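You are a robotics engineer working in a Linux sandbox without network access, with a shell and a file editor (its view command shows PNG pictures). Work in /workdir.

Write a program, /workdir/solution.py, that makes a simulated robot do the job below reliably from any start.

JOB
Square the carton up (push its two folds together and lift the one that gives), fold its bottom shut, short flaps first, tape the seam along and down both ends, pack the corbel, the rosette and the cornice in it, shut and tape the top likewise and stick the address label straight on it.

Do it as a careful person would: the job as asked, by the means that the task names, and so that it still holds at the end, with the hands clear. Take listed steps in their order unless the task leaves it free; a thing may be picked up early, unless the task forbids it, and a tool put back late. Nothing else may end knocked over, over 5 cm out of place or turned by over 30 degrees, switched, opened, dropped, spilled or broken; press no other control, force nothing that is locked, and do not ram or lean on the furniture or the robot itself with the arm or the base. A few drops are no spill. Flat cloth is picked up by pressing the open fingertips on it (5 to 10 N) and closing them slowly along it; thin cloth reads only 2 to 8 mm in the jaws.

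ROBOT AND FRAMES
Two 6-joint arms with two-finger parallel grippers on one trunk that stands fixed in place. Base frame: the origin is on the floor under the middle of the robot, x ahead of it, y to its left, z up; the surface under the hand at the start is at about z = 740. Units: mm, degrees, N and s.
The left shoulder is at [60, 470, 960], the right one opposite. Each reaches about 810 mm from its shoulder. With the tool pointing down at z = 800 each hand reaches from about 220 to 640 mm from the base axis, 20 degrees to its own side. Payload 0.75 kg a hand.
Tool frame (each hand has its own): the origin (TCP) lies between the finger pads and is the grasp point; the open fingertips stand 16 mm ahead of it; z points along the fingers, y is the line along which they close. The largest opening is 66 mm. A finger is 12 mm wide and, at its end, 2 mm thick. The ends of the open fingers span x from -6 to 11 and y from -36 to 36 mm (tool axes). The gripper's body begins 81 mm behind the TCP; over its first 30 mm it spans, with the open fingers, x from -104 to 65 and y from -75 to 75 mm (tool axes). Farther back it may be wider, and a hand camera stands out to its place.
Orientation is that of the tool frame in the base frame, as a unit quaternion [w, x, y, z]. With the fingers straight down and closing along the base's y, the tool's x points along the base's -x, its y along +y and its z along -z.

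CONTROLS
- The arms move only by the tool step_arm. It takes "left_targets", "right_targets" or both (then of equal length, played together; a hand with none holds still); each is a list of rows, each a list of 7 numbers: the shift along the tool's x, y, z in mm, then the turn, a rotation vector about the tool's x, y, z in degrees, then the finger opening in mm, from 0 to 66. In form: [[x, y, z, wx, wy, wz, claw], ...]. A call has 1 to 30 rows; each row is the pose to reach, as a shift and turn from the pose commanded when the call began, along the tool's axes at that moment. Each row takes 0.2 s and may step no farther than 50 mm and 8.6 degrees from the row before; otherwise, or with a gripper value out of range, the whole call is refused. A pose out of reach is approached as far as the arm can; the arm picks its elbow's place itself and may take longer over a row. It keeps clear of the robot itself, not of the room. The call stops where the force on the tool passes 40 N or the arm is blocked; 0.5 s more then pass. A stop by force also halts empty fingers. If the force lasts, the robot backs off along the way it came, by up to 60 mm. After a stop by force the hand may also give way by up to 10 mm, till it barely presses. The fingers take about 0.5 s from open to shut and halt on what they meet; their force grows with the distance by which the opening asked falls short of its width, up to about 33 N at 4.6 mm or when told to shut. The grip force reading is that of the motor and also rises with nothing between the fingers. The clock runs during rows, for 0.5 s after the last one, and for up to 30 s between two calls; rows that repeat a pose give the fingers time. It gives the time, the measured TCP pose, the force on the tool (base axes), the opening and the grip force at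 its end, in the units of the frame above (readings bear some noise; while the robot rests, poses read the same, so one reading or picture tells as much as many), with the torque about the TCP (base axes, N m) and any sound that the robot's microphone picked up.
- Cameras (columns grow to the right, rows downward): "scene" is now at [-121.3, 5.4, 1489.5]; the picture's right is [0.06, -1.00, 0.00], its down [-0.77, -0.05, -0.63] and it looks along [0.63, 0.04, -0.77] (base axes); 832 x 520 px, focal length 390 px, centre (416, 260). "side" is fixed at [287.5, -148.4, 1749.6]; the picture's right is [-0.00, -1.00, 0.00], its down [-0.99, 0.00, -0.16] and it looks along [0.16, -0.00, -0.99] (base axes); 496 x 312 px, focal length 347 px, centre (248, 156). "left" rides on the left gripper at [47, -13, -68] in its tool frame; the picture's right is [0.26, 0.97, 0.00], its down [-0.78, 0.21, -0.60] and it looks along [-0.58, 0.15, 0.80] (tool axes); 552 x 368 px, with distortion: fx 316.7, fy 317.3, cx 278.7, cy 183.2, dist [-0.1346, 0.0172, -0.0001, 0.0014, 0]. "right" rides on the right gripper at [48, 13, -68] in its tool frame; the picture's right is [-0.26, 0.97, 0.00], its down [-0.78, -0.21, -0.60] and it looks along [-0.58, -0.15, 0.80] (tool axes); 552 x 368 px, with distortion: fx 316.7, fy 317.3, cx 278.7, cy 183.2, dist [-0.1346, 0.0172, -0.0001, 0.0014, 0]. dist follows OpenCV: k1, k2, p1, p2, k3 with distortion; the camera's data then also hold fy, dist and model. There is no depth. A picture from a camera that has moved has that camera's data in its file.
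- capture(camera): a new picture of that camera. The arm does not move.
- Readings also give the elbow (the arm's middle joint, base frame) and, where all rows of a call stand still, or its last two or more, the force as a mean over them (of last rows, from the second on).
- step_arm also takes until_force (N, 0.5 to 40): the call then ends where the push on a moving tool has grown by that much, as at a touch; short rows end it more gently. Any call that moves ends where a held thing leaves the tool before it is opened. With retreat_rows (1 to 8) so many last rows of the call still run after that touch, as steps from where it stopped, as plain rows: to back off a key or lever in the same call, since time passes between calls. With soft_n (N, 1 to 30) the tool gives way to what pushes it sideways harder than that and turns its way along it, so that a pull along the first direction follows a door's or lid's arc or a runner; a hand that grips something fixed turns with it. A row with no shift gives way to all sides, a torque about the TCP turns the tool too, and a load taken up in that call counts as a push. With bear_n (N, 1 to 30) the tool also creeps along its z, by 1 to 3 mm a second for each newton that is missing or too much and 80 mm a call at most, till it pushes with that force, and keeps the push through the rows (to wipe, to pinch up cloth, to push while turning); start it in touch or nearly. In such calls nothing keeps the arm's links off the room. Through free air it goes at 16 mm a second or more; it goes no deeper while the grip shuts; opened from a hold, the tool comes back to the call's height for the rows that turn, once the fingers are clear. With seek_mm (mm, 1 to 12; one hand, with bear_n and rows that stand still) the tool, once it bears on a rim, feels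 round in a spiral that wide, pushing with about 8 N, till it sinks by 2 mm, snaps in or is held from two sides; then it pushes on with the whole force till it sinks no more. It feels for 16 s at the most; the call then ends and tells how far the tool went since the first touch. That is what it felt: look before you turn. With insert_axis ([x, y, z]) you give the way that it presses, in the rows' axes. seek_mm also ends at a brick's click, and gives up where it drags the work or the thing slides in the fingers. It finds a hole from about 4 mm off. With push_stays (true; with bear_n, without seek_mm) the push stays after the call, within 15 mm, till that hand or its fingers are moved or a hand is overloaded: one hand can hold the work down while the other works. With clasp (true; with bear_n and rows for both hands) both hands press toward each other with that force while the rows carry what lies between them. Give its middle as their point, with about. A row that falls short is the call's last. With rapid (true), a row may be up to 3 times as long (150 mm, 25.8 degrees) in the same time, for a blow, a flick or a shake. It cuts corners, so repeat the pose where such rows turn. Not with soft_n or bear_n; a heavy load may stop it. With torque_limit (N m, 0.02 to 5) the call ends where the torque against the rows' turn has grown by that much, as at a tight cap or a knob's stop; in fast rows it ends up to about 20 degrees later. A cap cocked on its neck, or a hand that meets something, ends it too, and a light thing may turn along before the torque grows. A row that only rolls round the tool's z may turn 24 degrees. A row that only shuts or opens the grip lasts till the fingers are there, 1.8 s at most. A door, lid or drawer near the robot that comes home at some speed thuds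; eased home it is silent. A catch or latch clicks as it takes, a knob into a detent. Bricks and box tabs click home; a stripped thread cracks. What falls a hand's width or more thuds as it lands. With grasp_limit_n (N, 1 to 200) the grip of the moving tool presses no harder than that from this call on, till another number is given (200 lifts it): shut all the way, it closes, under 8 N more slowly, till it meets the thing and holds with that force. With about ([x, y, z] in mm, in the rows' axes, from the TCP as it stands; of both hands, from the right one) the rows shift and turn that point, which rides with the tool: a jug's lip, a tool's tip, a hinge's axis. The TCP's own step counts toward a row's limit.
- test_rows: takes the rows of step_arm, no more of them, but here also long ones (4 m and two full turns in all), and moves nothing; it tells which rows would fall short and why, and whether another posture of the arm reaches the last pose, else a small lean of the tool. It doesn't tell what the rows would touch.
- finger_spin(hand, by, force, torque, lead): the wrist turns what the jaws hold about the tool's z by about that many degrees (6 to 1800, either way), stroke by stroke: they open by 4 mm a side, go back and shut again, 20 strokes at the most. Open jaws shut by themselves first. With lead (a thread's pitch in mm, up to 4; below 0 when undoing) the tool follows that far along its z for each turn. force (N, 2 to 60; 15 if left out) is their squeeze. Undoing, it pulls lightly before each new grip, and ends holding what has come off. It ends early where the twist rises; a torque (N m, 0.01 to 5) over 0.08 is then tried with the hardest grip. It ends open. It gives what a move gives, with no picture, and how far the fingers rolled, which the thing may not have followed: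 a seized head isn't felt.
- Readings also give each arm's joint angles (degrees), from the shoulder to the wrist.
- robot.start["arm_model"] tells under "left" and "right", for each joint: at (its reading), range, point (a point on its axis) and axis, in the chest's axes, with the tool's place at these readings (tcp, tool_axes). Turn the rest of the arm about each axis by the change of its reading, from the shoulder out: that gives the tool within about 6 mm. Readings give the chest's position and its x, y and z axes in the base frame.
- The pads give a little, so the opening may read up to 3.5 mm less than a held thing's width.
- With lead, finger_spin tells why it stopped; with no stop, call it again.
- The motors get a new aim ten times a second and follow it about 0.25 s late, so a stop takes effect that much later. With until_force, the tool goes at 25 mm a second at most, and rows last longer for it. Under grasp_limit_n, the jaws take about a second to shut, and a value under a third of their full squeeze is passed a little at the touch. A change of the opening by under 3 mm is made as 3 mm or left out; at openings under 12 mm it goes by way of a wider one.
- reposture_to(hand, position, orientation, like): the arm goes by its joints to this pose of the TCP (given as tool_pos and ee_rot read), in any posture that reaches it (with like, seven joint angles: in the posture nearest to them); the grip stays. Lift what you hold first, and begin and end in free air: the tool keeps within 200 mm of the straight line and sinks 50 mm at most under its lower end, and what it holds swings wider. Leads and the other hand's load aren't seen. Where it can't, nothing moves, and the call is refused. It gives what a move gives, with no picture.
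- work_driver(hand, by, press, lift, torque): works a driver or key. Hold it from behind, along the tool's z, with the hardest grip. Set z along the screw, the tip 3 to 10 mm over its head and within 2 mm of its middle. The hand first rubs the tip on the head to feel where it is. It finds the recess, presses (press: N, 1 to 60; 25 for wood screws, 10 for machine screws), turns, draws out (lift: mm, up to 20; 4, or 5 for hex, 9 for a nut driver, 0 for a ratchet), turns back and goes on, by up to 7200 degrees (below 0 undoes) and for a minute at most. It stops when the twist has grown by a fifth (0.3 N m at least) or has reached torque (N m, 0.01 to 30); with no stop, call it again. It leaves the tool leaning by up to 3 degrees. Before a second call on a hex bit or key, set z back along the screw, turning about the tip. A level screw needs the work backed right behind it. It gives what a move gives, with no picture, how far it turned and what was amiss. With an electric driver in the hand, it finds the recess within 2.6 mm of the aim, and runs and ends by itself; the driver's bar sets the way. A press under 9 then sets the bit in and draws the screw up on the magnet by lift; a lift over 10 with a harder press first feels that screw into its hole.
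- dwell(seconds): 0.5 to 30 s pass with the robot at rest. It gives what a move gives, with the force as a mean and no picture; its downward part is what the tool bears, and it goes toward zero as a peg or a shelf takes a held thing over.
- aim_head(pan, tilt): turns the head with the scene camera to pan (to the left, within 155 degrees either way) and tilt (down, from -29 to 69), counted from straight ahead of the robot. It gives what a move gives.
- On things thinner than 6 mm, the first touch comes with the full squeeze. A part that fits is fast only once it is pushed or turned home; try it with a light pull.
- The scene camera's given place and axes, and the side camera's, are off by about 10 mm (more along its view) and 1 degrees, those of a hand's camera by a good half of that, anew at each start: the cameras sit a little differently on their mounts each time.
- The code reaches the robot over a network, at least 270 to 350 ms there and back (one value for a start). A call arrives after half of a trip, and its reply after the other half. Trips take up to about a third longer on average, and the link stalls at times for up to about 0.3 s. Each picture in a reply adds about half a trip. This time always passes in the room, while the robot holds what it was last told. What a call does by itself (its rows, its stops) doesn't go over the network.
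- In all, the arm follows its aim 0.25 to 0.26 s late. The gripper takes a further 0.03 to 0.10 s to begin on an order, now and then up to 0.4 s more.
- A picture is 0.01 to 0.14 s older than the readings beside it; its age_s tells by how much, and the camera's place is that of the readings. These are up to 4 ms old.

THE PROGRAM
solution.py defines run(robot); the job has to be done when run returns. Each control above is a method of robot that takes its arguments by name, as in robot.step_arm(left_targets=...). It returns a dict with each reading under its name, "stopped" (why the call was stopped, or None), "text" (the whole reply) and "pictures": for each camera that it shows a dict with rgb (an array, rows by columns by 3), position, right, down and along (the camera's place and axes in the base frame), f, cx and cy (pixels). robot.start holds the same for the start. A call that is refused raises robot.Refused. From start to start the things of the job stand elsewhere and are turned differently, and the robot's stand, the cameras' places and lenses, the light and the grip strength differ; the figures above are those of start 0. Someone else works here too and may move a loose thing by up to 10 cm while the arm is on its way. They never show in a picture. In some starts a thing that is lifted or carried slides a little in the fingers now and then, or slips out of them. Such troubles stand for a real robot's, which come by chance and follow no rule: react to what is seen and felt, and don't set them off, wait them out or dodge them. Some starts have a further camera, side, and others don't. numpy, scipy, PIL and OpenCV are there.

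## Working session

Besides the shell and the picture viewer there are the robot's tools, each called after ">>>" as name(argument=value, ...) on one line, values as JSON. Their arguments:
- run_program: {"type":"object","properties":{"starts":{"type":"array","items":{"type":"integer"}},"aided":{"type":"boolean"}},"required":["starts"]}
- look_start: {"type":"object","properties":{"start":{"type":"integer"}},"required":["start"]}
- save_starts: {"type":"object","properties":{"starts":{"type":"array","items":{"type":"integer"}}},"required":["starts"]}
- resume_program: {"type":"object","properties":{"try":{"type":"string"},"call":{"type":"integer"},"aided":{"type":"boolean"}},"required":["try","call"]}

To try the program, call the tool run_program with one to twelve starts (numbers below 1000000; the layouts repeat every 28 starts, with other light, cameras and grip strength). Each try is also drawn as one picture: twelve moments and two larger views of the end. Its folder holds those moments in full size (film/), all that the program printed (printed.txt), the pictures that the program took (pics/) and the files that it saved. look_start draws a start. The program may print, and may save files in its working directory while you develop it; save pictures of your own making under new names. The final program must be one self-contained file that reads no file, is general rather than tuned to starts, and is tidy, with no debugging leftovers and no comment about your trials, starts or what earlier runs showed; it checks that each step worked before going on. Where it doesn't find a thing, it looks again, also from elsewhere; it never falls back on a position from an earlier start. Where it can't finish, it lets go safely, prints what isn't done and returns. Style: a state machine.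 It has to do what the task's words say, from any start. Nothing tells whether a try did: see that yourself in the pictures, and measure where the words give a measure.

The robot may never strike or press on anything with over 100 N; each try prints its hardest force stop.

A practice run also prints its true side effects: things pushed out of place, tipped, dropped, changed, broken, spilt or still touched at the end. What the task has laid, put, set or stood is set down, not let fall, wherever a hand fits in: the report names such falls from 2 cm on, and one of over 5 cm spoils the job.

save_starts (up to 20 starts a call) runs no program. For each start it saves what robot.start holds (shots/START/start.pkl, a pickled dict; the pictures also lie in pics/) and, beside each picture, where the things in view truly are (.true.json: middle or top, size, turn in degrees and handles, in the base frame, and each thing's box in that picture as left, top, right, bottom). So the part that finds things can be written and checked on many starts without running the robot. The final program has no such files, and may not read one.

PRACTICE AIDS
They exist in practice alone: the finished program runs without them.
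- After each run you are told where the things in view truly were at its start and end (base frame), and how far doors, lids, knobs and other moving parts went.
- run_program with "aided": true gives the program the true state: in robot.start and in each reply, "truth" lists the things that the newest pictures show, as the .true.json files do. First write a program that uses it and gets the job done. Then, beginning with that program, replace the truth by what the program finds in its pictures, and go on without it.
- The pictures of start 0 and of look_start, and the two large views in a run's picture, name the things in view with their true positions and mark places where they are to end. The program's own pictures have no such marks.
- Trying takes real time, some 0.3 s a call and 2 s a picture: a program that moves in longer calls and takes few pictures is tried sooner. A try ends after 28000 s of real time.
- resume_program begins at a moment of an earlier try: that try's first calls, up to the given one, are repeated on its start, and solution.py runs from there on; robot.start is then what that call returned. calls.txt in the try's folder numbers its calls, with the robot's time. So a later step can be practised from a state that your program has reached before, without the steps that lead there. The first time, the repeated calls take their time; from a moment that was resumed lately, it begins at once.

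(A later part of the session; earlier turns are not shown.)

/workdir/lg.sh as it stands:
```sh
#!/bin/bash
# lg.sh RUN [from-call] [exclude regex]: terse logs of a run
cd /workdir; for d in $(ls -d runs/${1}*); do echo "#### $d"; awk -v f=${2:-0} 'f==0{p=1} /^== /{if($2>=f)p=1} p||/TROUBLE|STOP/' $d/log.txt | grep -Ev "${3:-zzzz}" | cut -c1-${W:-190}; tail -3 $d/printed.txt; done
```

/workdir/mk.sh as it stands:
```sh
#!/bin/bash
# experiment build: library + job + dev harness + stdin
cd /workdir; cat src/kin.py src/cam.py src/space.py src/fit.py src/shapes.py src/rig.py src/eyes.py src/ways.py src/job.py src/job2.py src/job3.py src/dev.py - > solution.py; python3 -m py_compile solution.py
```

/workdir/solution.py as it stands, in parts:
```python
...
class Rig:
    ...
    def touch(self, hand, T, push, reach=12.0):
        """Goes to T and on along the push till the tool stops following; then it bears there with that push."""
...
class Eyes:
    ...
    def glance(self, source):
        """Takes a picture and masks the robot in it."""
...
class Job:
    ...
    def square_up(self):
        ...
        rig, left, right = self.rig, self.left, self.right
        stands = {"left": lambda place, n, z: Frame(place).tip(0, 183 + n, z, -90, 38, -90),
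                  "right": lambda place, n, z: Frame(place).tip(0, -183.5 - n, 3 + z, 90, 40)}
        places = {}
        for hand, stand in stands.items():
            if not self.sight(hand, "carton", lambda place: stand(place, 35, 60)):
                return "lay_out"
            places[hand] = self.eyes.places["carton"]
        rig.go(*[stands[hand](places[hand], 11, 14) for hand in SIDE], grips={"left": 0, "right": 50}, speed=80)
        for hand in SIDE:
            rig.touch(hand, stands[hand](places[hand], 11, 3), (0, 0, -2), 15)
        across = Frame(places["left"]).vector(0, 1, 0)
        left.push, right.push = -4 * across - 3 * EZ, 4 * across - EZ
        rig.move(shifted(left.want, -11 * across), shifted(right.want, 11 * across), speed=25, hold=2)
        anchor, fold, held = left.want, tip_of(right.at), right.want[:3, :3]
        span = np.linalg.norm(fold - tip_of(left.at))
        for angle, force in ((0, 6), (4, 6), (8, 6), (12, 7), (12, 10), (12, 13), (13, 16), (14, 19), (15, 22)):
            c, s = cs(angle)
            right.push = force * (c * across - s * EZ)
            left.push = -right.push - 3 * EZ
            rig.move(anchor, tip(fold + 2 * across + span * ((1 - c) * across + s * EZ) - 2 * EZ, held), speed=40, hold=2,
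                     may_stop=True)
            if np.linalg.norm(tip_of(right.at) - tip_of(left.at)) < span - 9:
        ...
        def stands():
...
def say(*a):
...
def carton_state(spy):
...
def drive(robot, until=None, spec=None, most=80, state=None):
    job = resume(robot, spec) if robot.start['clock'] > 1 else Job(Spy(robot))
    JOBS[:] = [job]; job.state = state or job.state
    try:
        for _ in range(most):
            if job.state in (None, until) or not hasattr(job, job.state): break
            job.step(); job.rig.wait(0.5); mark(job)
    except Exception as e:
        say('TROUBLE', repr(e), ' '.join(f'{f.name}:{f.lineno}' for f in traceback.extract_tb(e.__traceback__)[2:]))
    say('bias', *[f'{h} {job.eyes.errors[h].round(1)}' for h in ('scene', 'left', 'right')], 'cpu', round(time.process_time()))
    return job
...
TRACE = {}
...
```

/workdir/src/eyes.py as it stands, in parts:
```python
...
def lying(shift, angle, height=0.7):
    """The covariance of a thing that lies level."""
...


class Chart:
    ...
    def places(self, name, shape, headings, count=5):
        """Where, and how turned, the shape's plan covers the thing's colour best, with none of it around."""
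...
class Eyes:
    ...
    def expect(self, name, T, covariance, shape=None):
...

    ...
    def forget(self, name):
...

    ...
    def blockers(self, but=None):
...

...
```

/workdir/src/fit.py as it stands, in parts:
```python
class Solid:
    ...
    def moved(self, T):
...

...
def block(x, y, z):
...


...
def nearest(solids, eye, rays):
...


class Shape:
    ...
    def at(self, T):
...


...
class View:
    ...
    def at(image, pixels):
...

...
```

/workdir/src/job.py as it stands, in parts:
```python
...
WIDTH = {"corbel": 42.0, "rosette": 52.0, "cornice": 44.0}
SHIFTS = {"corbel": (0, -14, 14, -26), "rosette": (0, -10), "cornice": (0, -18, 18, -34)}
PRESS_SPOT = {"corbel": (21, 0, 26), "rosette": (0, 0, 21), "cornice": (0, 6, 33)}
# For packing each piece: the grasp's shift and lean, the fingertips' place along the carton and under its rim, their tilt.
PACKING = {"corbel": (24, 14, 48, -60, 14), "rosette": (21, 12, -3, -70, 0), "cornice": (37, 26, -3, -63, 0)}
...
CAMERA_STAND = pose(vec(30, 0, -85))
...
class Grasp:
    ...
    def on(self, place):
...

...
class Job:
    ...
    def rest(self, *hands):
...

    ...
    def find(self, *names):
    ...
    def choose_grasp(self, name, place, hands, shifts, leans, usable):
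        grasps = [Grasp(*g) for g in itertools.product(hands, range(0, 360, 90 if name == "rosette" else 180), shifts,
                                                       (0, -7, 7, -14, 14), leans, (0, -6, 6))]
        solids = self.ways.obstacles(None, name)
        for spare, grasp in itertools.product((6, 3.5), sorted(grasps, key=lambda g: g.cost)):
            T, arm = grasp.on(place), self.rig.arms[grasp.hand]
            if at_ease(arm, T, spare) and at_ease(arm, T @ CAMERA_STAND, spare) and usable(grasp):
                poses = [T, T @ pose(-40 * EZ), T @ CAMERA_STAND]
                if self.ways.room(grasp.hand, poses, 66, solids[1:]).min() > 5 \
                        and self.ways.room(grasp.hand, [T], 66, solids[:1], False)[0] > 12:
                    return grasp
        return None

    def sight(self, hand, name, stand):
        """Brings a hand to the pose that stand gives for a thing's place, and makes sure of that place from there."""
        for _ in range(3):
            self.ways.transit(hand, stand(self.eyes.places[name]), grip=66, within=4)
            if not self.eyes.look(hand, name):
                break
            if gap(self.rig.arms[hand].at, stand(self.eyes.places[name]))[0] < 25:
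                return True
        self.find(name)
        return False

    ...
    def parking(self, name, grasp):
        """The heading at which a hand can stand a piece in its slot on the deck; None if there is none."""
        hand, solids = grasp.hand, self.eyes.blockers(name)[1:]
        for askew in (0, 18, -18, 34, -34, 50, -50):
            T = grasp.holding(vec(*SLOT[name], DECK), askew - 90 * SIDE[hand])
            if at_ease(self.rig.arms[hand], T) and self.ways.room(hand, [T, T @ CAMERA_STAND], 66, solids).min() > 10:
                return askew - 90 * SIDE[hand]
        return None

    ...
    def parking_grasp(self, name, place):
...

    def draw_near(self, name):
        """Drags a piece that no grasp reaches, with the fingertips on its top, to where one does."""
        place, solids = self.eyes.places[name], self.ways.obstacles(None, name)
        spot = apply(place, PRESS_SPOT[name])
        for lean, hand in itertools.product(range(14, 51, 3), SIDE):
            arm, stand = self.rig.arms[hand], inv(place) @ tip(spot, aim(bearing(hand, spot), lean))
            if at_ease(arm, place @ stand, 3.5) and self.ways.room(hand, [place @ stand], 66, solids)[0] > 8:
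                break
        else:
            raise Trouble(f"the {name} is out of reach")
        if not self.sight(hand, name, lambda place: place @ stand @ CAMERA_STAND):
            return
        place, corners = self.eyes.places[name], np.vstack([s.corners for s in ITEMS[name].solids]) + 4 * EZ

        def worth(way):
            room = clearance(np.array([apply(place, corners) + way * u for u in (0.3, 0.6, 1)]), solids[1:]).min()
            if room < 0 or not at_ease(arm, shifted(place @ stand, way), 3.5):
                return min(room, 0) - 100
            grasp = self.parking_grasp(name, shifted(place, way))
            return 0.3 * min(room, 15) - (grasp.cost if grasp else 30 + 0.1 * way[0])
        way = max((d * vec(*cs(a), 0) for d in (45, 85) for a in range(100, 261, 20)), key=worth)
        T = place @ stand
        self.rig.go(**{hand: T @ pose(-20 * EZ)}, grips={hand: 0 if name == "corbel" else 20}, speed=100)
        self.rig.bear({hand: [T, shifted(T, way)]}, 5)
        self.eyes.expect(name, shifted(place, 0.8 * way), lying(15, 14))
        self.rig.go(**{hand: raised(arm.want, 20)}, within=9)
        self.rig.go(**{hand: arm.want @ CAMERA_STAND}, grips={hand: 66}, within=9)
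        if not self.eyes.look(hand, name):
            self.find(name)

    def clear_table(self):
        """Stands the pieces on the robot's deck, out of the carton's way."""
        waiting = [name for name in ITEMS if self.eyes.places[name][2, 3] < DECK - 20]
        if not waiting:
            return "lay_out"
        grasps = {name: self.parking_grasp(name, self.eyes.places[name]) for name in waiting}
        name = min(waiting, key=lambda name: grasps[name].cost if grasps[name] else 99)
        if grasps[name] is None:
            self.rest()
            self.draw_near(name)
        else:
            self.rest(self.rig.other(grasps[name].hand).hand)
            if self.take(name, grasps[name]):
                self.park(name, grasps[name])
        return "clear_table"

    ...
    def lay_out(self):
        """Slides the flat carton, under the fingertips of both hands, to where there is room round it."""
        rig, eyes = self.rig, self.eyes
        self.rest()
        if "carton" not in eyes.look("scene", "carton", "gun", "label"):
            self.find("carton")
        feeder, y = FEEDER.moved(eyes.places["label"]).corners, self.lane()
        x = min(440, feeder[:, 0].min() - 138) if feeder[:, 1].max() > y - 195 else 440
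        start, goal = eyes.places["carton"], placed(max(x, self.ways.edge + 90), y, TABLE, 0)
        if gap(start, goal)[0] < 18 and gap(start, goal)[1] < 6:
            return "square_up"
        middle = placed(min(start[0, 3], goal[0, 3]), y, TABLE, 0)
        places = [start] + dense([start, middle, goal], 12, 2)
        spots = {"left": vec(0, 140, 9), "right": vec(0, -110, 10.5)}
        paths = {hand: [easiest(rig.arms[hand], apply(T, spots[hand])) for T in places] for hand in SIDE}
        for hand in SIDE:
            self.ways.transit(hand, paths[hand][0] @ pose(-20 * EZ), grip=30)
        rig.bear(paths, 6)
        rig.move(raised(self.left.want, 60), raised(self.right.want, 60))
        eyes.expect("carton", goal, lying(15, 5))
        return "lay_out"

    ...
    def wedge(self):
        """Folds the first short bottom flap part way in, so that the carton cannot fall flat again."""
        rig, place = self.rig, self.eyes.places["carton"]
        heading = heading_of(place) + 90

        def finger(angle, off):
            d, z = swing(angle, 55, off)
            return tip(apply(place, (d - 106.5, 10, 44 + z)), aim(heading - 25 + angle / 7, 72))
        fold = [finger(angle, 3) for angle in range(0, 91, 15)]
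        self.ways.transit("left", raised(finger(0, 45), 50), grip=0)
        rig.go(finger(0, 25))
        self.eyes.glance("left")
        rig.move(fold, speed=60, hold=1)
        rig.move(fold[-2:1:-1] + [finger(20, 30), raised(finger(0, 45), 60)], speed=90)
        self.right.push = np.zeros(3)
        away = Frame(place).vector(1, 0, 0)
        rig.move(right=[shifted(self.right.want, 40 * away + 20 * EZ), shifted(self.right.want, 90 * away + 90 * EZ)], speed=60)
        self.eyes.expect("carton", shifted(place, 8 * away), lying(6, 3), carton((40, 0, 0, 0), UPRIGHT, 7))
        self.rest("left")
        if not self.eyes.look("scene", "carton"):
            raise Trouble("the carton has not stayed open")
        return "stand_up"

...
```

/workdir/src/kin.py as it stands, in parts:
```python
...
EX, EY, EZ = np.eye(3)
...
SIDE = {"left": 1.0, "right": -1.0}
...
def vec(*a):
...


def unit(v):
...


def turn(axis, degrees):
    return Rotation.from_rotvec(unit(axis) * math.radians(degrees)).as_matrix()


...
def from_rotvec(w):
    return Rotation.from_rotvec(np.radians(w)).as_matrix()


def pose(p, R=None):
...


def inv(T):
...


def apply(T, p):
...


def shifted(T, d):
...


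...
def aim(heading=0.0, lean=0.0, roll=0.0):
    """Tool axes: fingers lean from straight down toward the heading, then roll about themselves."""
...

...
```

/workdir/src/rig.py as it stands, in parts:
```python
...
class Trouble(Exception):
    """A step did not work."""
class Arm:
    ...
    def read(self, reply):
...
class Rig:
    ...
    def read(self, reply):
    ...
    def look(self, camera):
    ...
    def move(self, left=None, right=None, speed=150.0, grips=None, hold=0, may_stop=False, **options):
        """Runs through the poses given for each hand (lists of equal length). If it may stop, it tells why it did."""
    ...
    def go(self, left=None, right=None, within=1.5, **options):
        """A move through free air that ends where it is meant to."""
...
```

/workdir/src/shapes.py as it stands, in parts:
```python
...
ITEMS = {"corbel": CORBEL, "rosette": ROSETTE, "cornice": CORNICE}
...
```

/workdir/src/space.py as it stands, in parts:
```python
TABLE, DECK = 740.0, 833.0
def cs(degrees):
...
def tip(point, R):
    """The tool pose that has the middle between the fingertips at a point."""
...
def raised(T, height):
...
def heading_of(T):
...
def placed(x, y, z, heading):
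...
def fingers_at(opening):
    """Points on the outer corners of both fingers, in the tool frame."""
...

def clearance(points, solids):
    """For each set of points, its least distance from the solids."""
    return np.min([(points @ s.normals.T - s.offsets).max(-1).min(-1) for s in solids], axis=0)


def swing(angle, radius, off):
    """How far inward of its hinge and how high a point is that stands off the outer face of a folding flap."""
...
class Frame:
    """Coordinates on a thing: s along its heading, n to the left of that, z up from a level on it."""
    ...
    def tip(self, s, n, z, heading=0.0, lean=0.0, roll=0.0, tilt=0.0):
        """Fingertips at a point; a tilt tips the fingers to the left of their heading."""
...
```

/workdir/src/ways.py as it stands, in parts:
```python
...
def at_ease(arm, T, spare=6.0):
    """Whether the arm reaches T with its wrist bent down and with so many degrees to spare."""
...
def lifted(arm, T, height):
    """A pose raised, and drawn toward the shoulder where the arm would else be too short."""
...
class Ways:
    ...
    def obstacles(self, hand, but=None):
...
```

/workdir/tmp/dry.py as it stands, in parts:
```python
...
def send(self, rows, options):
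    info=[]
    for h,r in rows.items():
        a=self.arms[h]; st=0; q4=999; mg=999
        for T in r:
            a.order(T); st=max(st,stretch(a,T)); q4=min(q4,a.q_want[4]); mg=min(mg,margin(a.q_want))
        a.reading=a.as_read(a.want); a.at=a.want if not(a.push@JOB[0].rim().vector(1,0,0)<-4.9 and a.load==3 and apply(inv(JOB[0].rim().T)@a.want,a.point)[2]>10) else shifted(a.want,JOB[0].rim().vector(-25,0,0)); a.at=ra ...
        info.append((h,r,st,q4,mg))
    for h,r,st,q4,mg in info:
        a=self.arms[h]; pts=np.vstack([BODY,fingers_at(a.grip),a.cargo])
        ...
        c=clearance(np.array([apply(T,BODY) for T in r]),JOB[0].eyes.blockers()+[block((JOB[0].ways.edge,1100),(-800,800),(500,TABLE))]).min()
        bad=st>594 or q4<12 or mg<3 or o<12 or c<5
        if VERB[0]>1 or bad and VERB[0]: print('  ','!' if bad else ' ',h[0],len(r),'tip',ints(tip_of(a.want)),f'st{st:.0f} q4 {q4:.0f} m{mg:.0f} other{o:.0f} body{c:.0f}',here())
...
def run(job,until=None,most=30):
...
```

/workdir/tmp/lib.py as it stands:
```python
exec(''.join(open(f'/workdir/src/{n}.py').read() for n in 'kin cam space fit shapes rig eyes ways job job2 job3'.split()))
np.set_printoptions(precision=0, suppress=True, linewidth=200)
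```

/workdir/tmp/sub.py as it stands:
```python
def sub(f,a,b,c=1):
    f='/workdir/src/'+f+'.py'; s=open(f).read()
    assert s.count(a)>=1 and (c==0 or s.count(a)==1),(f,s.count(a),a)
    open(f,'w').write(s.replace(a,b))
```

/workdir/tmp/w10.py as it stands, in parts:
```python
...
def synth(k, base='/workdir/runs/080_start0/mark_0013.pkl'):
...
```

```bash
cd /workdir; W=140 ./lg.sh 080_start0 50 bear | sed -n 2,14p; sed -i 's/bad=st>594 or q4<12 or mg<3 or o<12 or c<5/bad=st>597 or q4<10 or mg<2.5 or o<5 or c<-3/' tmp/dry.py; cd tmp; cat > w13.py <<'E'
from w10 import *
import cProfile,pstats
job=synth(0); job.eyes.forget('cornice'); job.eyes.forget('rosette')
cProfile.run("job.parking_grasp('corbel',job.eyes.places['corbel'])",'pf'); pstats.Stats('pf').sort_stats('cumtime').print_stats(12)
E
python3 w13.py | cut -c1-130 | tail -18
```

```text
== 56 t116 clear_table
  60 l corbel ok q0.66 n111 at(401 -55 740) h179 tw(5 -3 1 0 -1 0) err(-1 -2 0) 1
  69 l corbel ok q0.70 n102 at(406 -55 740) h174 tw(12 -38 2 0 0 -5) err(2 -4 0) 1
== 70 t147 clear_table
  75 l corbel ok q0.68 n113 at(406 -55 740) h174 tw(0 0 0 0 0 0) err(2 -4 0) 1
  84 l corbel ok q0.70 n102 at(409 -51 740) h172 tw(11 -33 1 0 0 -3) err(2 -4 0) 2
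== 85 t181 clear_table
  take corbel left end 180 shift -26 askew 0 lean 14 tilt 0
  88 l corbel ok q0.67 n92 at(409 -49 740) h171 tw(1 4 -3 0 0 -1) err(2 -2 0) 1
  90 l corbel ok q0.66 n114 at(409 -48 740) h171 tw(0 3 -2 0 0 -1) err(2 -1 0) 1
  opening 39.2
  104 l corbel ok q0.75 n90 at(0 -131 833) h91 tw(-1 -2 -3 0 0 1) err(-2 -4 0) 1
== 105 t213 clear_table
   Ordered by: cumulative time
   List reduced from 114 to 12 due to restriction <12>

   ncalls  tottime  percall  cumtime  percall filename:lineno(function)
        1    0.000    0.000   23.729   23.729 {built-in method builtins.exec}
        1    0.000    0.000   23.729   23.729 <string>:1(<module>)
        1    0.000    0.000   23.729   23.729 <string>:1345(parking_grasp)
        1    0.091    0.091   23.729   23.729 <string>:1268(choose_grasp)
     2038    0.053    0.000   17.804    0.009 <string>:1347(<lambda>)
     2038    0.071    0.000   17.750    0.009 <string>:1322(parking)
     2039    0.051    0.000   13.735    0.007 <string>:982(blockers)
    24468    0.103    0.000   13.646    0.001 <string>:302(moved)
    24473    2.057    0.000   13.085    0.001 <string>:289(__init__)
     6117    0.035    0.000   12.251    0.002 <string>:343(at)
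     4076    0.046    0.000    5.380    0.001 <string>:1114(room)
```

```bash
cd /workdir; python3 - <<'E'
exec(open('tmp/sub.py').read())
sub('kin',"    return Rotation.from_rotvec(unit(axis) * math.radians(degrees)).as_matrix()","    return from_rotvec(unit(axis) * degrees)")
sub('kin',"    return Rotation.from_rotvec(np.radians(w)).as_matrix()","    return cv2.Rodrigues(np.radians(np.asarray(w, float)))[0]")
s=open('src/job.py').read()
a=s.index("        solids = self.ways.obstacles(None, name)\n        for spare"); b=s.index("    def sight(")
s=s[:a]+'''        table, *others = self.ways.obstacles(None, name)
        near, close = [[s for s in others if clearance(place[None, None, :3, 3], [s]) < d] for d in (280, 80)]
        strained = None
        for grasp in sorted(grasps, key=lambda g: g.cost):
            hand, T = grasp.hand, grasp.on(place)
            arm, poses = self.rig.arms[hand], [T, T @ CAMERA_STAND, T @ pose(-40 * EZ)]
            if clearance(apply(T, OPEN_FINGERS)[None], close) > 5 and all(at_ease(arm, P, 3.5) for P in poses[:2]) \\
                    and self.ways.room(hand, [T], 66, [table], False) > 12 and self.ways.room(hand, poses, 66, near).min() > 5 \\
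                    and usable(grasp):
                if all(at_ease(arm, P) for P in poses[:2]):
                    return grasp
                strained = strained or grasp
        return strained

'''+s[b:]
a=s.index("    def draw_near("); b=s.index("    def clear_table(")
s=s[:a]+'''    def pusher(self, name, place, direction, length):
        """A hand, and its pose beside a piece, from which the fingertips can push it that far in a direction."""
        way, solids = vec(*cs(direction), 0), self.ways.obstacles(None)
        for aside, lean, askew, hand in itertools.product((0, -13, 13), (26, 36, 44, 50), (0, 45, -45, 90, -90), SIDE):
            line = place[:3, 3] + aside * np.cross(EZ, way) + 12 * EZ - 100 * way
            start = placed(*(line + (nearest(ITEMS[name].at(place), line, way[None])[0] - 13) * way), direction)
            arm, T = self.rig.arms[hand], Frame(start).tip(0, 0, 2, askew, lean, 0, -askew / 4.5)
            poses = [T, raised(T, 55), shifted(T, (length + 13) * way)]
            if all(at_ease(arm, P, 3) for P in poses) and self.ways.room(hand, poses[:2], 0, solids).min() > 0:
                return hand, inv(place) @ T
        return None

    def shove(self, name):
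        """Pushes a piece that no grasp fits along the table to where one does."""
        rig, place, solids = self.rig, self.eyes.places[name], self.ways.obstacles(None, name)
        corners, choices = np.vstack([s.corners for s in ITEMS[name].at(place)]) + 4 * EZ, []
        for direction, length in itertools.product(range(70, 291, 20), (30, 60)):
            way = length * vec(*cs(direction), 0)
            room = clearance(np.array([corners + way * u for u in (0.5, 1)]), solids[1:]).min()
            pusher = room > 0 and corners[:, 0].mean() + way[0] > self.ways.edge + 45 and self.pusher(name, place, direction, length)
            if pusher:
                grasp = self.parking_grasp(name, shifted(place, way))
                choices.append((0.3 * min(room, 15) - (grasp.cost if grasp else 30 + 0.1 * way[0]), way, *pusher))
        if not choices:
            raise Trouble(f"the {name} is out of reach")
        _, way, hand, stand = max(choices, key=lambda choice: choice[0])
        if not self.sight(hand, name, lambda place: raised(place @ stand, 55)):
            return
        place = self.eyes.places[name]
        rig.go(**{hand: raised(place @ stand, 50)}, grips={hand: 0}, hold=2)
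        rig.go(**{hand: place @ stand}, speed=60)
        end = shifted(place @ stand, way + 13 * unit(way))
        rig.move(**{hand: end}, speed=50, hold=1)
        rig.go(**{hand: [shifted(end, -12 * unit(way)), lifted(rig.arms[hand], end, 70)]}, speed=80, within=9)
        self.eyes.expect(name, shifted(place, 0.85 * way), lying(14, 18))
        self.rest()
        if not self.eyes.look("scene", name):
            self.find(name)

'''+s[b:]
open('src/job.py','w').write(s)
sub('job',"self.draw_near(name)","self.shove(name)")
sub('job','PRESS_SPOT = {"corbel": (21, 0, 26), "rosette": (0, 0, 21), "cornice": (0, 6, 33)}\n','')
sub('job','"rosette": (0, -10), "cornice": (0, -18, 18, -34)}','"rosette": (0, -8, -14), "cornice": (0, -18, 18, -34)}')
sub('job','''        hand, solids = grasp.hand, self.eyes.blockers(name)[1:]
''','''        hand = grasp.hand
        solids = [s for other, T in self.eyes.places.items() if other in ITEMS and other != name and T[2, 3] > DECK - 20
                  for s in [block((-55, 55), (-26, 26), (0, 40)).moved(T)]]
''')
sub('space','''    return np.min([(points @ s.normals.T - s.offsets).max(-1).min(-1) for s in solids], axis=0)''',
'''    return np.min([(points @ s.normals.T - s.offsets).max(-1).min(-1) for s in solids] + [np.full(len(points), 1e3)], axis=0)''')
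sub('space','''def clearance(points, solids):''','''OPEN_FINGERS = fingers_at(66)


def clearance(points, solids):''')
sub('job','''        x = min(440, feeder[:, 0].min() - 138) if feeder[:, 1].max() > y - 195 else 440
        start, goal = eyes.places["carton"], placed(max(x, self.ways.edge + 90), y, TABLE, 0)
''','''        x_right = min(440, feeder[:, 0].min() - 142) if feeder[:, 1].max() > y - 195 else 440
        x_left, start = max(x_right, 432), eyes.places["carton"]
        goal = placed(max((x_left + x_right) / 2, self.ways.edge + 90), y, TABLE, math.degrees((x_right - x_left) / 360))
''')
sub('job',"        middle = placed(min(start[0, 3], goal[0, 3]), y, TABLE, 0)","        middle = placed(min(start[0, 3], goal[0, 3]), y, TABLE, heading_of(goal))")
sub('job','''        heading = heading_of(place) + 90

        def finger(angle, off):
            d, z = swing(angle, 55, off)
            return tip(apply(place, (d - 106.5, 10, 44 + z)), aim(heading - 25 + angle / 7, 72))''','''
        def finger(angle, off):
            d, z = swing(angle, 55, off)
            return tip(apply(place, (d - 106.5, 10, 44 + z)), aim(angle / 7 - 25, 72))''')
s=open('tmp/w10.py').read().replace('draw_near','shove').replace('DRAG','SHOVE'); open('tmp/w10.py','w').write(s)
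E
cd tmp; (V=1 python3 w10.py lay_out 0 14 1 8 17| cut -c1-170 > o1 &  V=1 python3 w10.py stand_up 2 7 18 | cut -c1-170 > o2; wait); cat o1 o2
```

```text
### 0   take cornice left sh 0 a -7 l 14 t -6;  SHOVE corbel;12s
### 14   take rosette left sh -14 a -14 l 50 t -6;4s
### 1   take cornice right sh -34 a 0 l 50 t -6;3s
### 8   take rosette left sh 0 a 14 l 50 t 0;4s
### 17   take corbel right sh -26 a 0 l 50 t -6;3s
### 2   SHOVE cornice;  take cornice left sh -18 a 7 l 46 t 0;18s
### 7 4s
### 18   take cornice right sh -34 a 7 l 46 t 0;6s
```

```bash
cd /workdir; python3 - <<'E'
exec(open('tmp/sub.py').read())
sub('job','''        rig.go(*[stands[hand](places[hand], 11, 14) for hand in SIDE], grips={"left": 0, "right": 50}, speed=80)
        for hand in SIDE:
            rig.touch(hand, stands[hand](places[hand], 11, 3), (0, 0, -2), 15)
''','''        rig.go(*[stands[hand](places[hand], 10, 14) for hand in SIDE], grips={"left": 0, "right": 50}, speed=80)
        for hand in SIDE:
            rig.touch(hand, stands[hand](places[hand], 10, 3), (0, 0, -2), 15)
''')
sub('job','''        left.push, right.push = -4 * across - 3 * EZ, 4 * across - EZ
        rig.move(shifted(left.want, -11 * across), shifted(right.want, 11 * across), speed=25, hold=2)
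''','''        left.push, right.push = -4 * across - 3 * EZ, 4 * across - EZ
        rig.move(shifted(left.want, -4 * across), shifted(right.want, 16 * across), speed=25, hold=2, may_stop=True)
''')
sub('dev','''        say('TROUBLE', repr(e),''','''        for c in ('left', 'right', 'scene'): job.eyes.glance(c)
        say('  end', carton_state(job.rig.robot))
        say('TROUBLE', repr(e),''')
E
./mk.sh <<'E'
def run(robot):
    for k in ('square_up','wedge','roll','fold_far_flap','fold_near_flap'): TRACE[k]=('scene',)
    drive(robot)
E
python3 -c "import ast;ast.parse(open('/workdir/solution.py').read())"
```

```text
(no output)
```

>>> run_program(starts=[0,1,2,3,4,5,7,8,14,15,22,26], aided=true)

```text
start 0: the program ran to its end; ended at 1082 s after 591 calls; force stops 1, the hardest at 40 N; side effects: none; picture: runs/081_start0/film.png
truly, at the start (base frame, mm): carton middle [440.0, -190.0, 742.0], turned -90.0 degrees; corbel middle [402.0, -53.0, 765.0], turned 178.0 degrees; carton inside top [398.0, -190.0, 818.0], turned -90.0 degrees; rosette middle [329.0, 88.0, 751.0], turned 141.0 degrees; cornice middle [544.0, 94.0, 757.0], turned 46.0 degrees; address label middle [635.0, -415.0, 815.0], turned -90.0 degrees; carton back bottom flap middle [354.0, -340.0, 751.0], turned to 0.0 degrees (shut 90.0, open 0.0); carton back wall middle [440.0, -340.0, 751.0], turned to 178.0 degrees (shut 90.0, open 0.0); carton back top flap middle [526.0, -340.0, 751.0], turned to 0.0 degrees (shut 90.0, open 0.0); carton front bottom flap middle [354.0, -190.0, 742.0], turned to 0.0 degrees (shut 90.0, open 0.0); carton left bottom flap middle [358.0, -160.0, 748.0], turned to 0.0 degrees (shut 90.0, open 0.0); carton left wall middle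 [440.0, -160.0, 748.0], turned to 2.0 degrees (shut 90.0, open 0.0); red tape gun middle [448.0, -571.0, 769.0], turned 2.0 degrees; carton front top flap middle [526.0, -190.0, 742.0], turned to 0.0 degrees (shut 90.0, open 0.0); carton left top flap middle [522.0, -160.0, 748.0], turned to 0.0 degrees (shut 90.0, open 0.0); label feeder middle [661.0, -415.0, 777.0], turned -90.0 degrees
truly, at the end (base frame, mm): carton middle [371.0, -282.0, 790.0], turned -161.0 degrees; corbel middle [376.0, -175.0, 772.0], turned 111.0 degrees; carton inside top [346.0, -210.0, 748.0], turned -161.0 degrees; rosette middle [316.0, -191.0, 757.0], turned 110.0 degrees; cornice middle [338.0, -207.0, 784.0], turned -71.0 degrees; address label middle [635.0, -415.0, 815.0], turned -90.0 degrees; carton back wall middle [321.0, -137.0, 790.0], turned to 90.5 degrees (shut 90.0, open 0.0); carton back top flap middle [322.0, -141.0, 876.0], turned to 5.3 degrees (shut 90.0, open 0.0); carton back bottom flap middle [333.0, -173.0, 742.0], turned to 90.0 degrees (shut 90.0, open 0.0); carton right top flap middle [280.0, -232.0, 829.0], turned to 97.4 degrees (shut 90.0, open 0.0); carton right wall middle [245.0, -244.0, 790.0], turned to 89.5 degrees (shut 90.0, open 0.0); carton left top flap middle [411.0, -188.0, 836.0], turned to 87.5 degrees (shut 90.0, open 0.0); carton left bottom flap middle [411.0, -188.0, 745.0], turned to 89.7 degrees (shut 90.0, open 0.0); carton front bottom flap middle [359.0, -246.0, 742.0], turned to 90.0 degrees (shut 90.0, open 0.0); carton front top flap middle [361.0, -254.0, 861.0], turned to 52.6 degrees (shut 90.0, open 0.0); carton left wall middle [447.0, -175.0, 790.0], turned to 89.5 degrees (shut 90.0, open 0.0)
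truly, parts that move: carton back bottom flap turns from 90 (shut) to 0 (open) degrees: 0 at the start, -2.8 to 90.4 on the way, 90 at the end; carton back wall turns from 90 (shut) to 0 (open) degrees: 178 at the start, 90.1 to 178 on the way, 90.5 at the end; carton back top flap turns from 90 (shut) to 0 (open) degrees: 0 at the start, -1.4 to 17 on the way, 5.3 at the end; carton front bottom flap turns from 90 (shut) to 0 (open) degrees: 0 at the start, -3.7 to 90.4 on the way, 90 at the end; carton left bottom flap turns from 90 (shut) to 0 (open) degrees: 0 at the start, 0 to 162.9 on the way, 89.7 at the end; carton left wall turns from 90 (shut) to 0 (open) degrees: 2 at the start, 2 to 89.9 on the way, 89.5 at the end; carton front top flap turns from 90 (shut) to 0 (open) degrees: 0 at the start, -5.6 to 90.4 on the way, 52.6 at the end; carton left top flap turns from 90 (shut) to 0 (open) degrees: 0 at the start, 0 to 114.2 on the way, 87.5 at the end

start 1: the program ran to its end; ended at 345 s after 175 calls; force stops 1, the hardest at 40 N; side effects: sample carton right is still touched; sample carton left bottom is still touched; cast corbel is still touched; cast rosette is still touched; cast cornice is still touched; picture: runs/081_start1/film.png
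truly, at the start (base frame, mm): carton middle [490.0, -140.0, 742.0], turned -90.0 degrees; corbel middle [469.0, 24.0, 765.0], turned 97.0 degrees; carton inside top [448.0, -140.0, 818.0], turned -90.0 degrees; rosette middle [401.0, 153.0, 751.0], turned 155.0 degrees; cornice middle [613.0, 31.0, 757.0], turned -149.0 degrees; address label middle [685.0, -365.0, 815.0], turned -90.0 degrees; carton back bottom flap middle [404.0, -290.0, 751.0], turned to 0.0 degrees (shut 90.0, open 0.0); carton front bottom flap middle [404.0, -140.0, 742.0], turned to 0.0 degrees (shut 90.0, open 0.0); carton left bottom flap middle [408.0, -110.0, 748.0], turned to 0.0 degrees (shut 90.0, open 0.0); brass wing nut middle [420.0, 228.0, 750.0], turned -90.0 degrees; carton back wall middle [490.0, -290.0, 751.0], turned to 178.0 degrees (shut 90.0, open 0.0); carton left wall middle [490.0, -110.0, 748.0], turned to 2.0 degrees (shut 90.0, open 0.0); cheek block middle [410.0, 298.0, 760.0], turned -90.0 degrees; brass wing nut middle [490.0, 228.0, 750.0], turned -90.0 degrees; green pillar middle [505.0, 300.0, 789.0], turned -90.0 degrees; carton back top flap middle [576.0, -290.0, 751.0], turned to 0.0 degrees (shut 90.0, open 0.0)
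truly, at the end (base frame, mm): carton middle [499.0, -59.0, 744.0], turned -95.0 degrees; corbel middle [1.0, -130.0, 858.0], turned 90.0 degrees; carton inside top [460.0, -56.0, 822.0], turned -95.0 degrees; rosette middle [56.0, 2.0, 844.0], turned 1.0 degrees; cornice middle [-13.0, 113.0, 850.0], turned -119.0 degrees; address label middle [685.0, -365.0, 815.0], turned -90.0 degrees; carton left bottom flap middle [432.0, 18.0, 818.0], turned to 31.5 degrees (shut 90.0, open 0.0); carton right wall middle [492.0, -182.0, 818.0], turned to 77.1 degrees (shut 90.0, open 0.0); carton front bottom flap middle [413.0, -51.0, 744.0], turned to -5.2 degrees (shut 90.0, open 0.0); carton right bottom flap middle [410.0, -175.0, 821.0], turned to 0.0 degrees (shut 90.0, open 0.0); carton left wall middle [510.0, 31.0, 819.0], turned to 77.1 degrees (shut 90.0, open 0.0); carton back wall middle [502.0, -93.0, 893.0], turned to 102.9 degrees (shut 90.0, open 0.0); carton back bottom flap middle [416.0, -85.0, 897.0], turned to 0.0 degrees (shut 90.0, open 0.0); carton right top flap middle [574.0, -189.0, 815.0], turned to -0.0 degrees (shut 90.0, open 0.0); carton back top flap middle [588.0, -100.0, 890.0], turned to 0.0 degrees (shut 90.0, open 0.0); carton left top flap middle [592.0, 24.0, 816.0], turned to 0.0 degrees (shut 90.0, open 0.0)
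truly, parts that move: carton back bottom flap turns from 90 (shut) to 0 (open) degrees: 0 at the start, 0 to 0 on the way, 0 at the end; carton front bottom flap turns from 90 (shut) to 0 (open) degrees: 0 at the start, -5.2 to 0.1 on the way, -5.2 at the end; carton left bottom flap turns from 90 (shut) to 0 (open) degrees: 0 at the start, 0 to 31.7 on the way, 31.5 at the end; carton back wall turns from 90 (shut) to 0 (open) degrees: 178 at the start, 95.1 to 178 on the way, 102.9 at the end; carton left wall turns from 90 (shut) to 0 (open) degrees: 2 at the start, 2 to 84.9 on the way, 77.1 at the end; carton back top flap turns from 90 (shut) to 0 (open) degrees: 0 at the start, 0 to 0 on the way, 0 at the end; carton left top flap turns from 90 (shut) to 0 (open) degrees: 0 at the start, 0 to 0 on the way, 0 at the end; carton front top flap turns from 90 (shut) to 0 (open) degrees: 0 at the start, 0 to 0.2 on the way, 0.2 at the end

start 2: the program ran to its end; ended at 678 s after 386 calls; force stops 0; side effects: sample carton front bottom is still touched; carton taper is still touched; cast corbel is still touched; cast rosette is still touched; cast cornice is still touched; picture: runs/081_start2/film.png
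truly, at the start (base frame, mm): carton middle [430.0, -142.0, 742.0], turned -98.0 degrees; corbel middle [248.0, 121.0, 765.0], turned 62.0 degrees; carton inside top [389.0, -136.0, 818.0], turned -98.0 degrees; rosette middle [432.0, 38.0, 751.0], turned -77.0 degrees; cornice middle [598.0, -45.0, 757.0], turned -84.0 degrees; address label middle [631.0, -391.0, 815.0], turned -93.0 degrees; carton back bottom flap middle [324.0, -278.0, 751.0], turned to 0.0 degrees (shut 90.0, open 0.0); carton back wall middle [409.0, -291.0, 751.0], turned to 178.0 degrees (shut 90.0, open 0.0); carton back top flap middle [494.0, -303.0, 751.0], turned to 0.0 degrees (shut 90.0, open 0.0); carton front bottom flap middle [345.0, -130.0, 742.0], turned to 0.0 degrees (shut 90.0, open 0.0); red tape gun middle [385.0, -496.0, 769.0], turned -2.0 degrees; carton left bottom flap middle [353.0, -101.0, 748.0], turned to 0.0 degrees (shut 90.0, open 0.0); carton left wall middle [435.0, -112.0, 748.0], turned to 2.0 degrees (shut 90.0, open 0.0); brass wing nut middle [320.0, 228.0, 750.0], turned -90.0 degrees; carton front top flap middle [516.0, -154.0, 742.0], turned to 0.0 degrees (shut 90.0, open 0.0); carton left top flap middle [516.0, -124.0, 748.0], turned to 0.0 degrees (shut 90.0, open 0.0)
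truly, at the end (base frame, mm): carton middle [429.0, -76.0, 864.0], turned 139.0 degrees; corbel middle [2.0, -136.0, 858.0], turned 90.0 degrees; carton inside top [379.0, -134.0, 906.0], turned 139.0 degrees; rosette middle [56.0, -4.0, 844.0], turned 177.0 degrees; cornice middle [-17.0, 119.0, 850.0], turned -114.0 degrees; address label middle [631.0, -391.0, 815.0], turned -93.0 degrees; carton right bottom flap middle [323.0, -89.0, 908.0], turned to 90.1 degrees (shut 90.0, open 0.0); carton front bottom flap middle [404.0, -105.0, 912.0], turned to 90.3 degrees (shut 90.0, open 0.0); red tape gun middle [214.0, -7.0, 962.0], turned -40.0 degrees; carton right wall middle [295.0, -63.0, 864.0], turned to 87.4 degrees (shut 90.0, open 0.0); carton back bottom flap middle [349.0, -159.0, 912.0], turned to 90.1 degrees (shut 90.0, open 0.0); carton left bottom flap middle [430.0, -176.0, 908.0], turned to 90.1 degrees (shut 90.0, open 0.0); carton back wall middle [324.0, -188.0, 864.0], turned to 92.6 degrees (shut 90.0, open 0.0); carton right top flap middle [295.0, -63.0, 781.0], turned to 0.0 degrees (shut 90.0, open 0.0); carton front top flap middle [429.0, -76.0, 778.0], turned to -0.5 degrees (shut 90.0, open 0.0); carton left wall middle [457.0, -202.0, 864.0], turned to 87.4 degrees (shut 90.0, open 0.0)
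truly, parts that move: carton back bottom flap turns from 90 (shut) to 0 (open) degrees: 0 at the start, -1.2 to 90.3 on the way, 90.1 at the end; carton back wall turns from 90 (shut) to 0 (open) degrees: 178 at the start, 86.5 to 178 on the way, 92.6 at the end; carton back top flap turns from 90 (shut) to 0 (open) degrees: 0 at the start, -0.8 to 5.5 on the way, 1.9 at the end; carton front bottom flap turns from 90 (shut) to 0 (open) degrees: 0 at the start, -3.9 to 90.3 on the way, 90.3 at the end; carton left bottom flap turns from 90 (shut) to 0 (open) degrees: 0 at the start, 0 to 159.8 on the way, 90.1 at the end; carton left wall turns from 90 (shut) to 0 (open) degrees: 2 at the start, 2 to 93.5 on the way, 87.4 at the end; carton front top flap turns from 90 (shut) to 0 (open) degrees: 0 at the start, -4 to 1.4 on the way, -0.5 at the end; carton left top flap turns from 90 (shut) to 0 (open) degrees: 0 at the start, 0 to 0 on the way, 0 at the end

start 3: the program ran to its end; ended at 1035 s after 579 calls; force stops 1, the hardest at 40 N; side effects: sample carton back is still touched; sample carton back top is still touched; sample carton front top is still touched; picture: runs/081_start3/film.png
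truly, at the start (base frame, mm): carton middle [412.0, -198.0, 742.0], turned -89.0 degrees; corbel middle [264.0, -5.0, 765.0], turned -118.0 degrees; carton inside top [370.0, -199.0, 818.0], turned -89.0 degrees; rosette middle [456.0, -22.0, 751.0], turned -55.0 degrees; cornice middle [368.0, 100.0, 757.0], turned -101.0 degrees; address label middle [589.0, -370.0, 815.0], turned -94.0 degrees; carton back bottom flap middle [329.0, -350.0, 751.0], turned to 0.0 degrees (shut 90.0, open 0.0); carton back wall middle [415.0, -348.0, 751.0], turned to 178.0 degrees (shut 90.0, open 0.0); carton left bottom flap middle [329.0, -170.0, 748.0], turned to 0.0 degrees (shut 90.0, open 0.0); carton left wall middle [411.0, -168.0, 748.0], turned to 2.0 degrees (shut 90.0, open 0.0); brass wing nut middle [320.0, 228.0, 750.0], turned -90.0 degrees; brass wing nut middle [390.0, 228.0, 750.0], turned -90.0 degrees; carton back top flap middle [502.0, -346.0, 751.0], turned to 0.0 degrees (shut 90.0, open 0.0); push knob middle [475.0, 230.0, 763.0], turned -90.0 degrees; carton front bottom flap middle [326.0, -200.0, 742.0], turned to 0.0 degrees (shut 90.0, open 0.0); red tape gun middle [406.0, -546.0, 769.0], turned 2.0 degrees
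truly, at the end (base frame, mm): carton middle [356.0, -244.0, 790.0], turned 169.0 degrees; corbel middle [426.0, -150.0, 772.0], turned -104.0 degrees; carton inside top [371.0, -168.0, 748.0], turned 169.0 degrees; rosette middle [354.0, -136.0, 758.0], turned 8.0 degrees; cornice middle [368.0, -180.0, 779.0], turned -100.0 degrees; address label middle [589.0, -370.0, 815.0], turned -94.0 degrees; carton left top flap middle [441.0, -181.0, 834.0], turned to 89.8 degrees (shut 90.0, open 0.0); carton back top flap middle [387.0, -107.0, 874.0], turned to 21.0 degrees (shut 90.0, open 0.0); carton front top flap middle [363.0, -206.0, 838.0], turned to 90.1 degrees (shut 90.0, open 0.0); carton left wall middle [478.0, -189.0, 790.0], turned to 91.7 degrees (shut 90.0, open 0.0); carton back wall middle [390.0, -94.0, 790.0], turned to 88.3 degrees (shut 90.0, open 0.0); carton left bottom flap middle [441.0, -181.0, 745.0], turned to 89.7 degrees (shut 90.0, open 0.0); carton right top flap middle [305.0, -157.0, 831.0], turned to 94.6 degrees (shut 90.0, open 0.0); carton front bottom flap middle [363.0, -206.0, 742.0], turned to 90.1 degrees (shut 90.0, open 0.0); carton back bottom flap middle [383.0, -131.0, 742.0], turned to 90.0 degrees (shut 90.0, open 0.0); carton right wall middle [268.0, -148.0, 790.0], turned to 91.7 degrees (shut 90.0, open 0.0)
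truly, parts that move: carton back bottom flap turns from 90 (shut) to 0 (open) degrees: 0 at the start, -2.1 to 90.4 on the way, 90 at the end; carton back wall turns from 90 (shut) to 0 (open) degrees: 178 at the start, 88.3 to 178 on the way, 88.3 at the end; carton left bottom flap turns from 90 (shut) to 0 (open) degrees: 0 at the start, 0 to 162.4 on the way, 89.7 at the end; carton left wall turns from 90 (shut) to 0 (open) degrees: 2 at the start, 2 to 91.7 on the way, 91.7 at the end; carton back top flap turns from 90 (shut) to 0 (open) degrees: 0 at the start, -3.9 to 22 on the way, 21 at the end; carton front bottom flap turns from 90 (shut) to 0 (open) degrees: 0 at the start, -4.3 to 90.4 on the way, 90.1 at the end; carton left top flap turns from 90 (shut) to 0 (open) degrees: 0 at the start, 0 to 117.6 on the way, 89.8 at the end; carton front top flap turns from 90 (shut) to 0 (open) degrees: 0 at the start, 0 to 90.5 on the way, 90.1 at the end

start 4: the program ran to its end; ended at 593 s after 351 calls; force stops 0; side effects: sample carton front bottom is still touched; carton taper is still touched; cast corbel is still touched; cast rosette is still touched; cast cornice is still touched; picture: runs/081_start4/film.png
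truly, at the start (base frame, mm): carton middle [312.0, -167.0, 742.0], turned -96.0 degrees; corbel middle [574.0, -78.0, 765.0], turned 24.0 degrees; carton inside top [270.0, -162.0, 818.0], turned -96.0 degrees; rosette middle [258.0, 95.0, 751.0], turned -159.0 degrees; cornice middle [452.0, 85.0, 757.0], turned -101.0 degrees; address label middle [614.0, -449.0, 815.0], turned -93.0 degrees; carton back wall middle [295.0, -316.0, 751.0], turned to 178.0 degrees (shut 90.0, open 0.0); carton back top flap middle [381.0, -326.0, 751.0], turned to 0.0 degrees (shut 90.0, open 0.0); carton left wall middle [315.0, -137.0, 748.0], turned to 2.0 degrees (shut 90.0, open 0.0); carton back bottom flap middle [209.0, -307.0, 751.0], turned to 0.0 degrees (shut 90.0, open 0.0); brass wing nut middle [320.0, 178.0, 750.0], turned -90.0 degrees; brass wing nut middle [390.0, 178.0, 750.0], turned -90.0 degrees; carton left top flap middle [397.0, -146.0, 748.0], turned to 0.0 degrees (shut 90.0, open 0.0); push knob middle [475.0, 180.0, 763.0], turned -90.0 degrees; carton left bottom flap middle [233.0, -128.0, 748.0], turned to 0.0 degrees (shut 90.0, open 0.0); green pillar middle [405.0, 250.0, 789.0], turned -90.0 degrees
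truly, at the end (base frame, mm): carton middle [430.0, -78.0, 864.0], turned 139.0 degrees; corbel middle [-6.0, -134.0, 858.0], turned 91.0 degrees; carton inside top [380.0, -136.0, 906.0], turned 139.0 degrees; rosette middle [53.0, -1.0, 844.0], turned -91.0 degrees; cornice middle [-4.0, 117.0, 850.0], turned -90.0 degrees; address label middle [614.0, -449.0, 815.0], turned -93.0 degrees; carton right bottom flap middle [324.0, -90.0, 905.0], turned to 93.9 degrees (shut 90.0, open 0.0); carton front bottom flap middle [405.0, -107.0, 912.0], turned to 90.4 degrees (shut 90.0, open 0.0); red tape gun middle [253.0, -33.0, 1071.0], turned -31.0 degrees; carton right wall middle [297.0, -64.0, 864.0], turned to 87.4 degrees (shut 90.0, open 0.0); carton back bottom flap middle [350.0, -161.0, 912.0], turned to 90.3 degrees (shut 90.0, open 0.0); carton left bottom flap middle [431.0, -178.0, 907.0], turned to 91.6 degrees (shut 90.0, open 0.0); carton front top flap middle [431.0, -78.0, 777.0], turned to -0.9 degrees (shut 90.0, open 0.0); carton right top flap middle [297.0, -64.0, 781.0], turned to 0.0 degrees (shut 90.0, open 0.0); carton back wall middle [325.0, -190.0, 864.0], turned to 92.6 degrees (shut 90.0, open 0.0); carton left wall middle [458.0, -204.0, 864.0], turned to 87.4 degrees (shut 90.0, open 0.0)
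truly, parts that move: carton back wall turns from 90 (shut) to 0 (open) degrees: 178 at the start, 89.5 to 178 on the way, 92.6 at the end; carton back top flap turns from 90 (shut) to 0 (open) degrees: 0 at the start, -1.3 to 6 on the way, 3.7 at the end; carton left wall turns from 90 (shut) to 0 (open) degrees: 2 at the start, 2 to 90.5 on the way, 87.4 at the end; carton back bottom flap turns from 90 (shut) to 0 (open) degrees: 0 at the start, -2.3 to 90.5 on the way, 90.3 at the end; carton left top flap turns from 90 (shut) to 0 (open) degrees: 0 at the start, 0 to 0 on the way, 0 at the end; carton left bottom flap turns from 90 (shut) to 0 (open) degrees: 0 at the start, 0 to 163.4 on the way, 91.6 at the end; carton front top flap turns from 90 (shut) to 0 (open) degrees: 0 at the start, -3.8 to 1 on the way, -0.9 at the end; carton front bottom flap turns from 90 (shut) to 0 (open) degrees: 0 at the start, -3.3 to 90.4 on the way, 90.4 at the end

start 5: the program ran to its end; ended at 60 s after 28 calls; force stops 0; side effects: none; picture: runs/081_start5/film.png
truly, at the start (base frame, mm): corbel middle [563.0, -39.0, 765.0], turned -95.0 degrees; carton inside top [260.0, -63.0, 818.0], turned -78.0 degrees; rosette middle [322.0, 123.0, 751.0], turned 142.0 degrees; cornice middle [559.0, -196.0, 757.0], turned -62.0 degrees; address label middle [617.0, -387.0, 815.0], turned -74.0 degrees; carton back wall middle [331.0, -201.0, 751.0], turned to 178.0 degrees (shut 90.0, open 0.0); carton back top flap middle [416.0, -184.0, 751.0], turned to 0.0 degrees (shut 90.0, open 0.0); carton back bottom flap middle [247.0, -219.0, 751.0], turned to 0.0 degrees (shut 90.0, open 0.0); carton left wall middle [295.0, -25.0, 748.0], turned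 to 2.0 degrees (shut 90.0, open 0.0); carton left bottom flap middle [214.0, -42.0, 748.0], turned to 0.0 degrees (shut 90.0, open 0.0); carton left top flap middle [376.0, -8.0, 748.0], turned to 0.0 degrees (shut 90.0, open 0.0); carton front bottom flap middle [217.0, -72.0, 742.0], turned to 0.0 degrees (shut 90.0, open 0.0); carton front top flap middle [386.0, -37.0, 742.0], turned to 0.0 degrees (shut 90.0, open 0.0); red tape gun middle [376.0, -496.0, 769.0], turned 5.0 degrees; brass wing nut middle [320.0, 228.0, 750.0], turned -90.0 degrees; brass wing nut middle [390.0, 228.0, 750.0], turned -90.0 degrees
truly, at the end (base frame, mm): corbel middle [563.0, -39.0, 765.0], turned -95.0 degrees; carton inside top [260.0, -63.0, 818.0], turned -78.0 degrees; rosette middle [254.0, 188.0, 751.0], turned 159.0 degrees; cornice middle [559.0, -196.0, 757.0], turned -62.0 degrees; address label middle [617.0, -387.0, 815.0], turned -74.0 degrees; brass wing nut middle [320.0, 228.0, 750.0], turned -90.0 degrees; carton left wall middle [295.0, -25.0, 748.0], turned to 2.0 degrees (shut 90.0, open 0.0); carton left top flap middle [376.0, -8.0, 748.0], turned to 0.0 degrees (shut 90.0, open 0.0); brass wing nut middle [390.0, 228.0, 750.0], turned -90.0 degrees; carton front top flap middle [386.0, -37.0, 742.0], turned to 0.0 degrees (shut 90.0, open 0.0); carton left bottom flap middle [214.0, -42.0, 748.0], turned to 0.0 degrees (shut 90.0, open 0.0); cheek block middle [310.0, 298.0, 760.0], turned -90.0 degrees; push knob middle [475.0, 230.0, 763.0], turned -90.0 degrees; green pillar middle [405.0, 300.0, 789.0], turned -90.0 degrees; carton front bottom flap middle [217.0, -72.0, 742.0], turned to 0.0 degrees (shut 90.0, open 0.0); cheek block middle [310.0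, 360.0, 760.0], turned -90.0 degrees
truly, parts that move: carton back wall turns from 90 (shut) to 0 (open) degrees: 178 at the start, 178 to 178 on the way, 178 at the end; carton back top flap turns from 90 (shut) to 0 (open) degrees: 0 at the start, 0 to 0 on the way, 0 at the end; carton back bottom flap turns from 90 (shut) to 0 (open) degrees: 0 at the start, 0 to 0 on the way, 0 at the end; carton left wall turns from 90 (shut) to 0 (open) degrees: 2 at the start, 2 to 2 on the way, 2 at the end; carton left bottom flap turns from 90 (shut) to 0 (open) degrees: 0 at the start, 0 to 0 on the way, 0 at the end; carton left top flap turns from 90 (shut) to 0 (open) degrees: 0 at the start, 0 to 0 on the way, 0 at the end; carton front bottom flap turns from 90 (shut) to 0 (open) degrees: 0 at the start, 0 to 0 on the way, 0 at the end; carton front top flap turns from 90 (shut) to 0 (open) degrees: 0 at the start, 0 to 0 on the way, 0 at the end

start 7: the program ran to its end; ended at 600 s after 341 calls; force stops 0; side effects: sample carton front bottom is still touched; carton taper is still touched; cast corbel is still touched; cast rosette is still touched; cast cornice is still touched; picture: runs/081_start7/film.png
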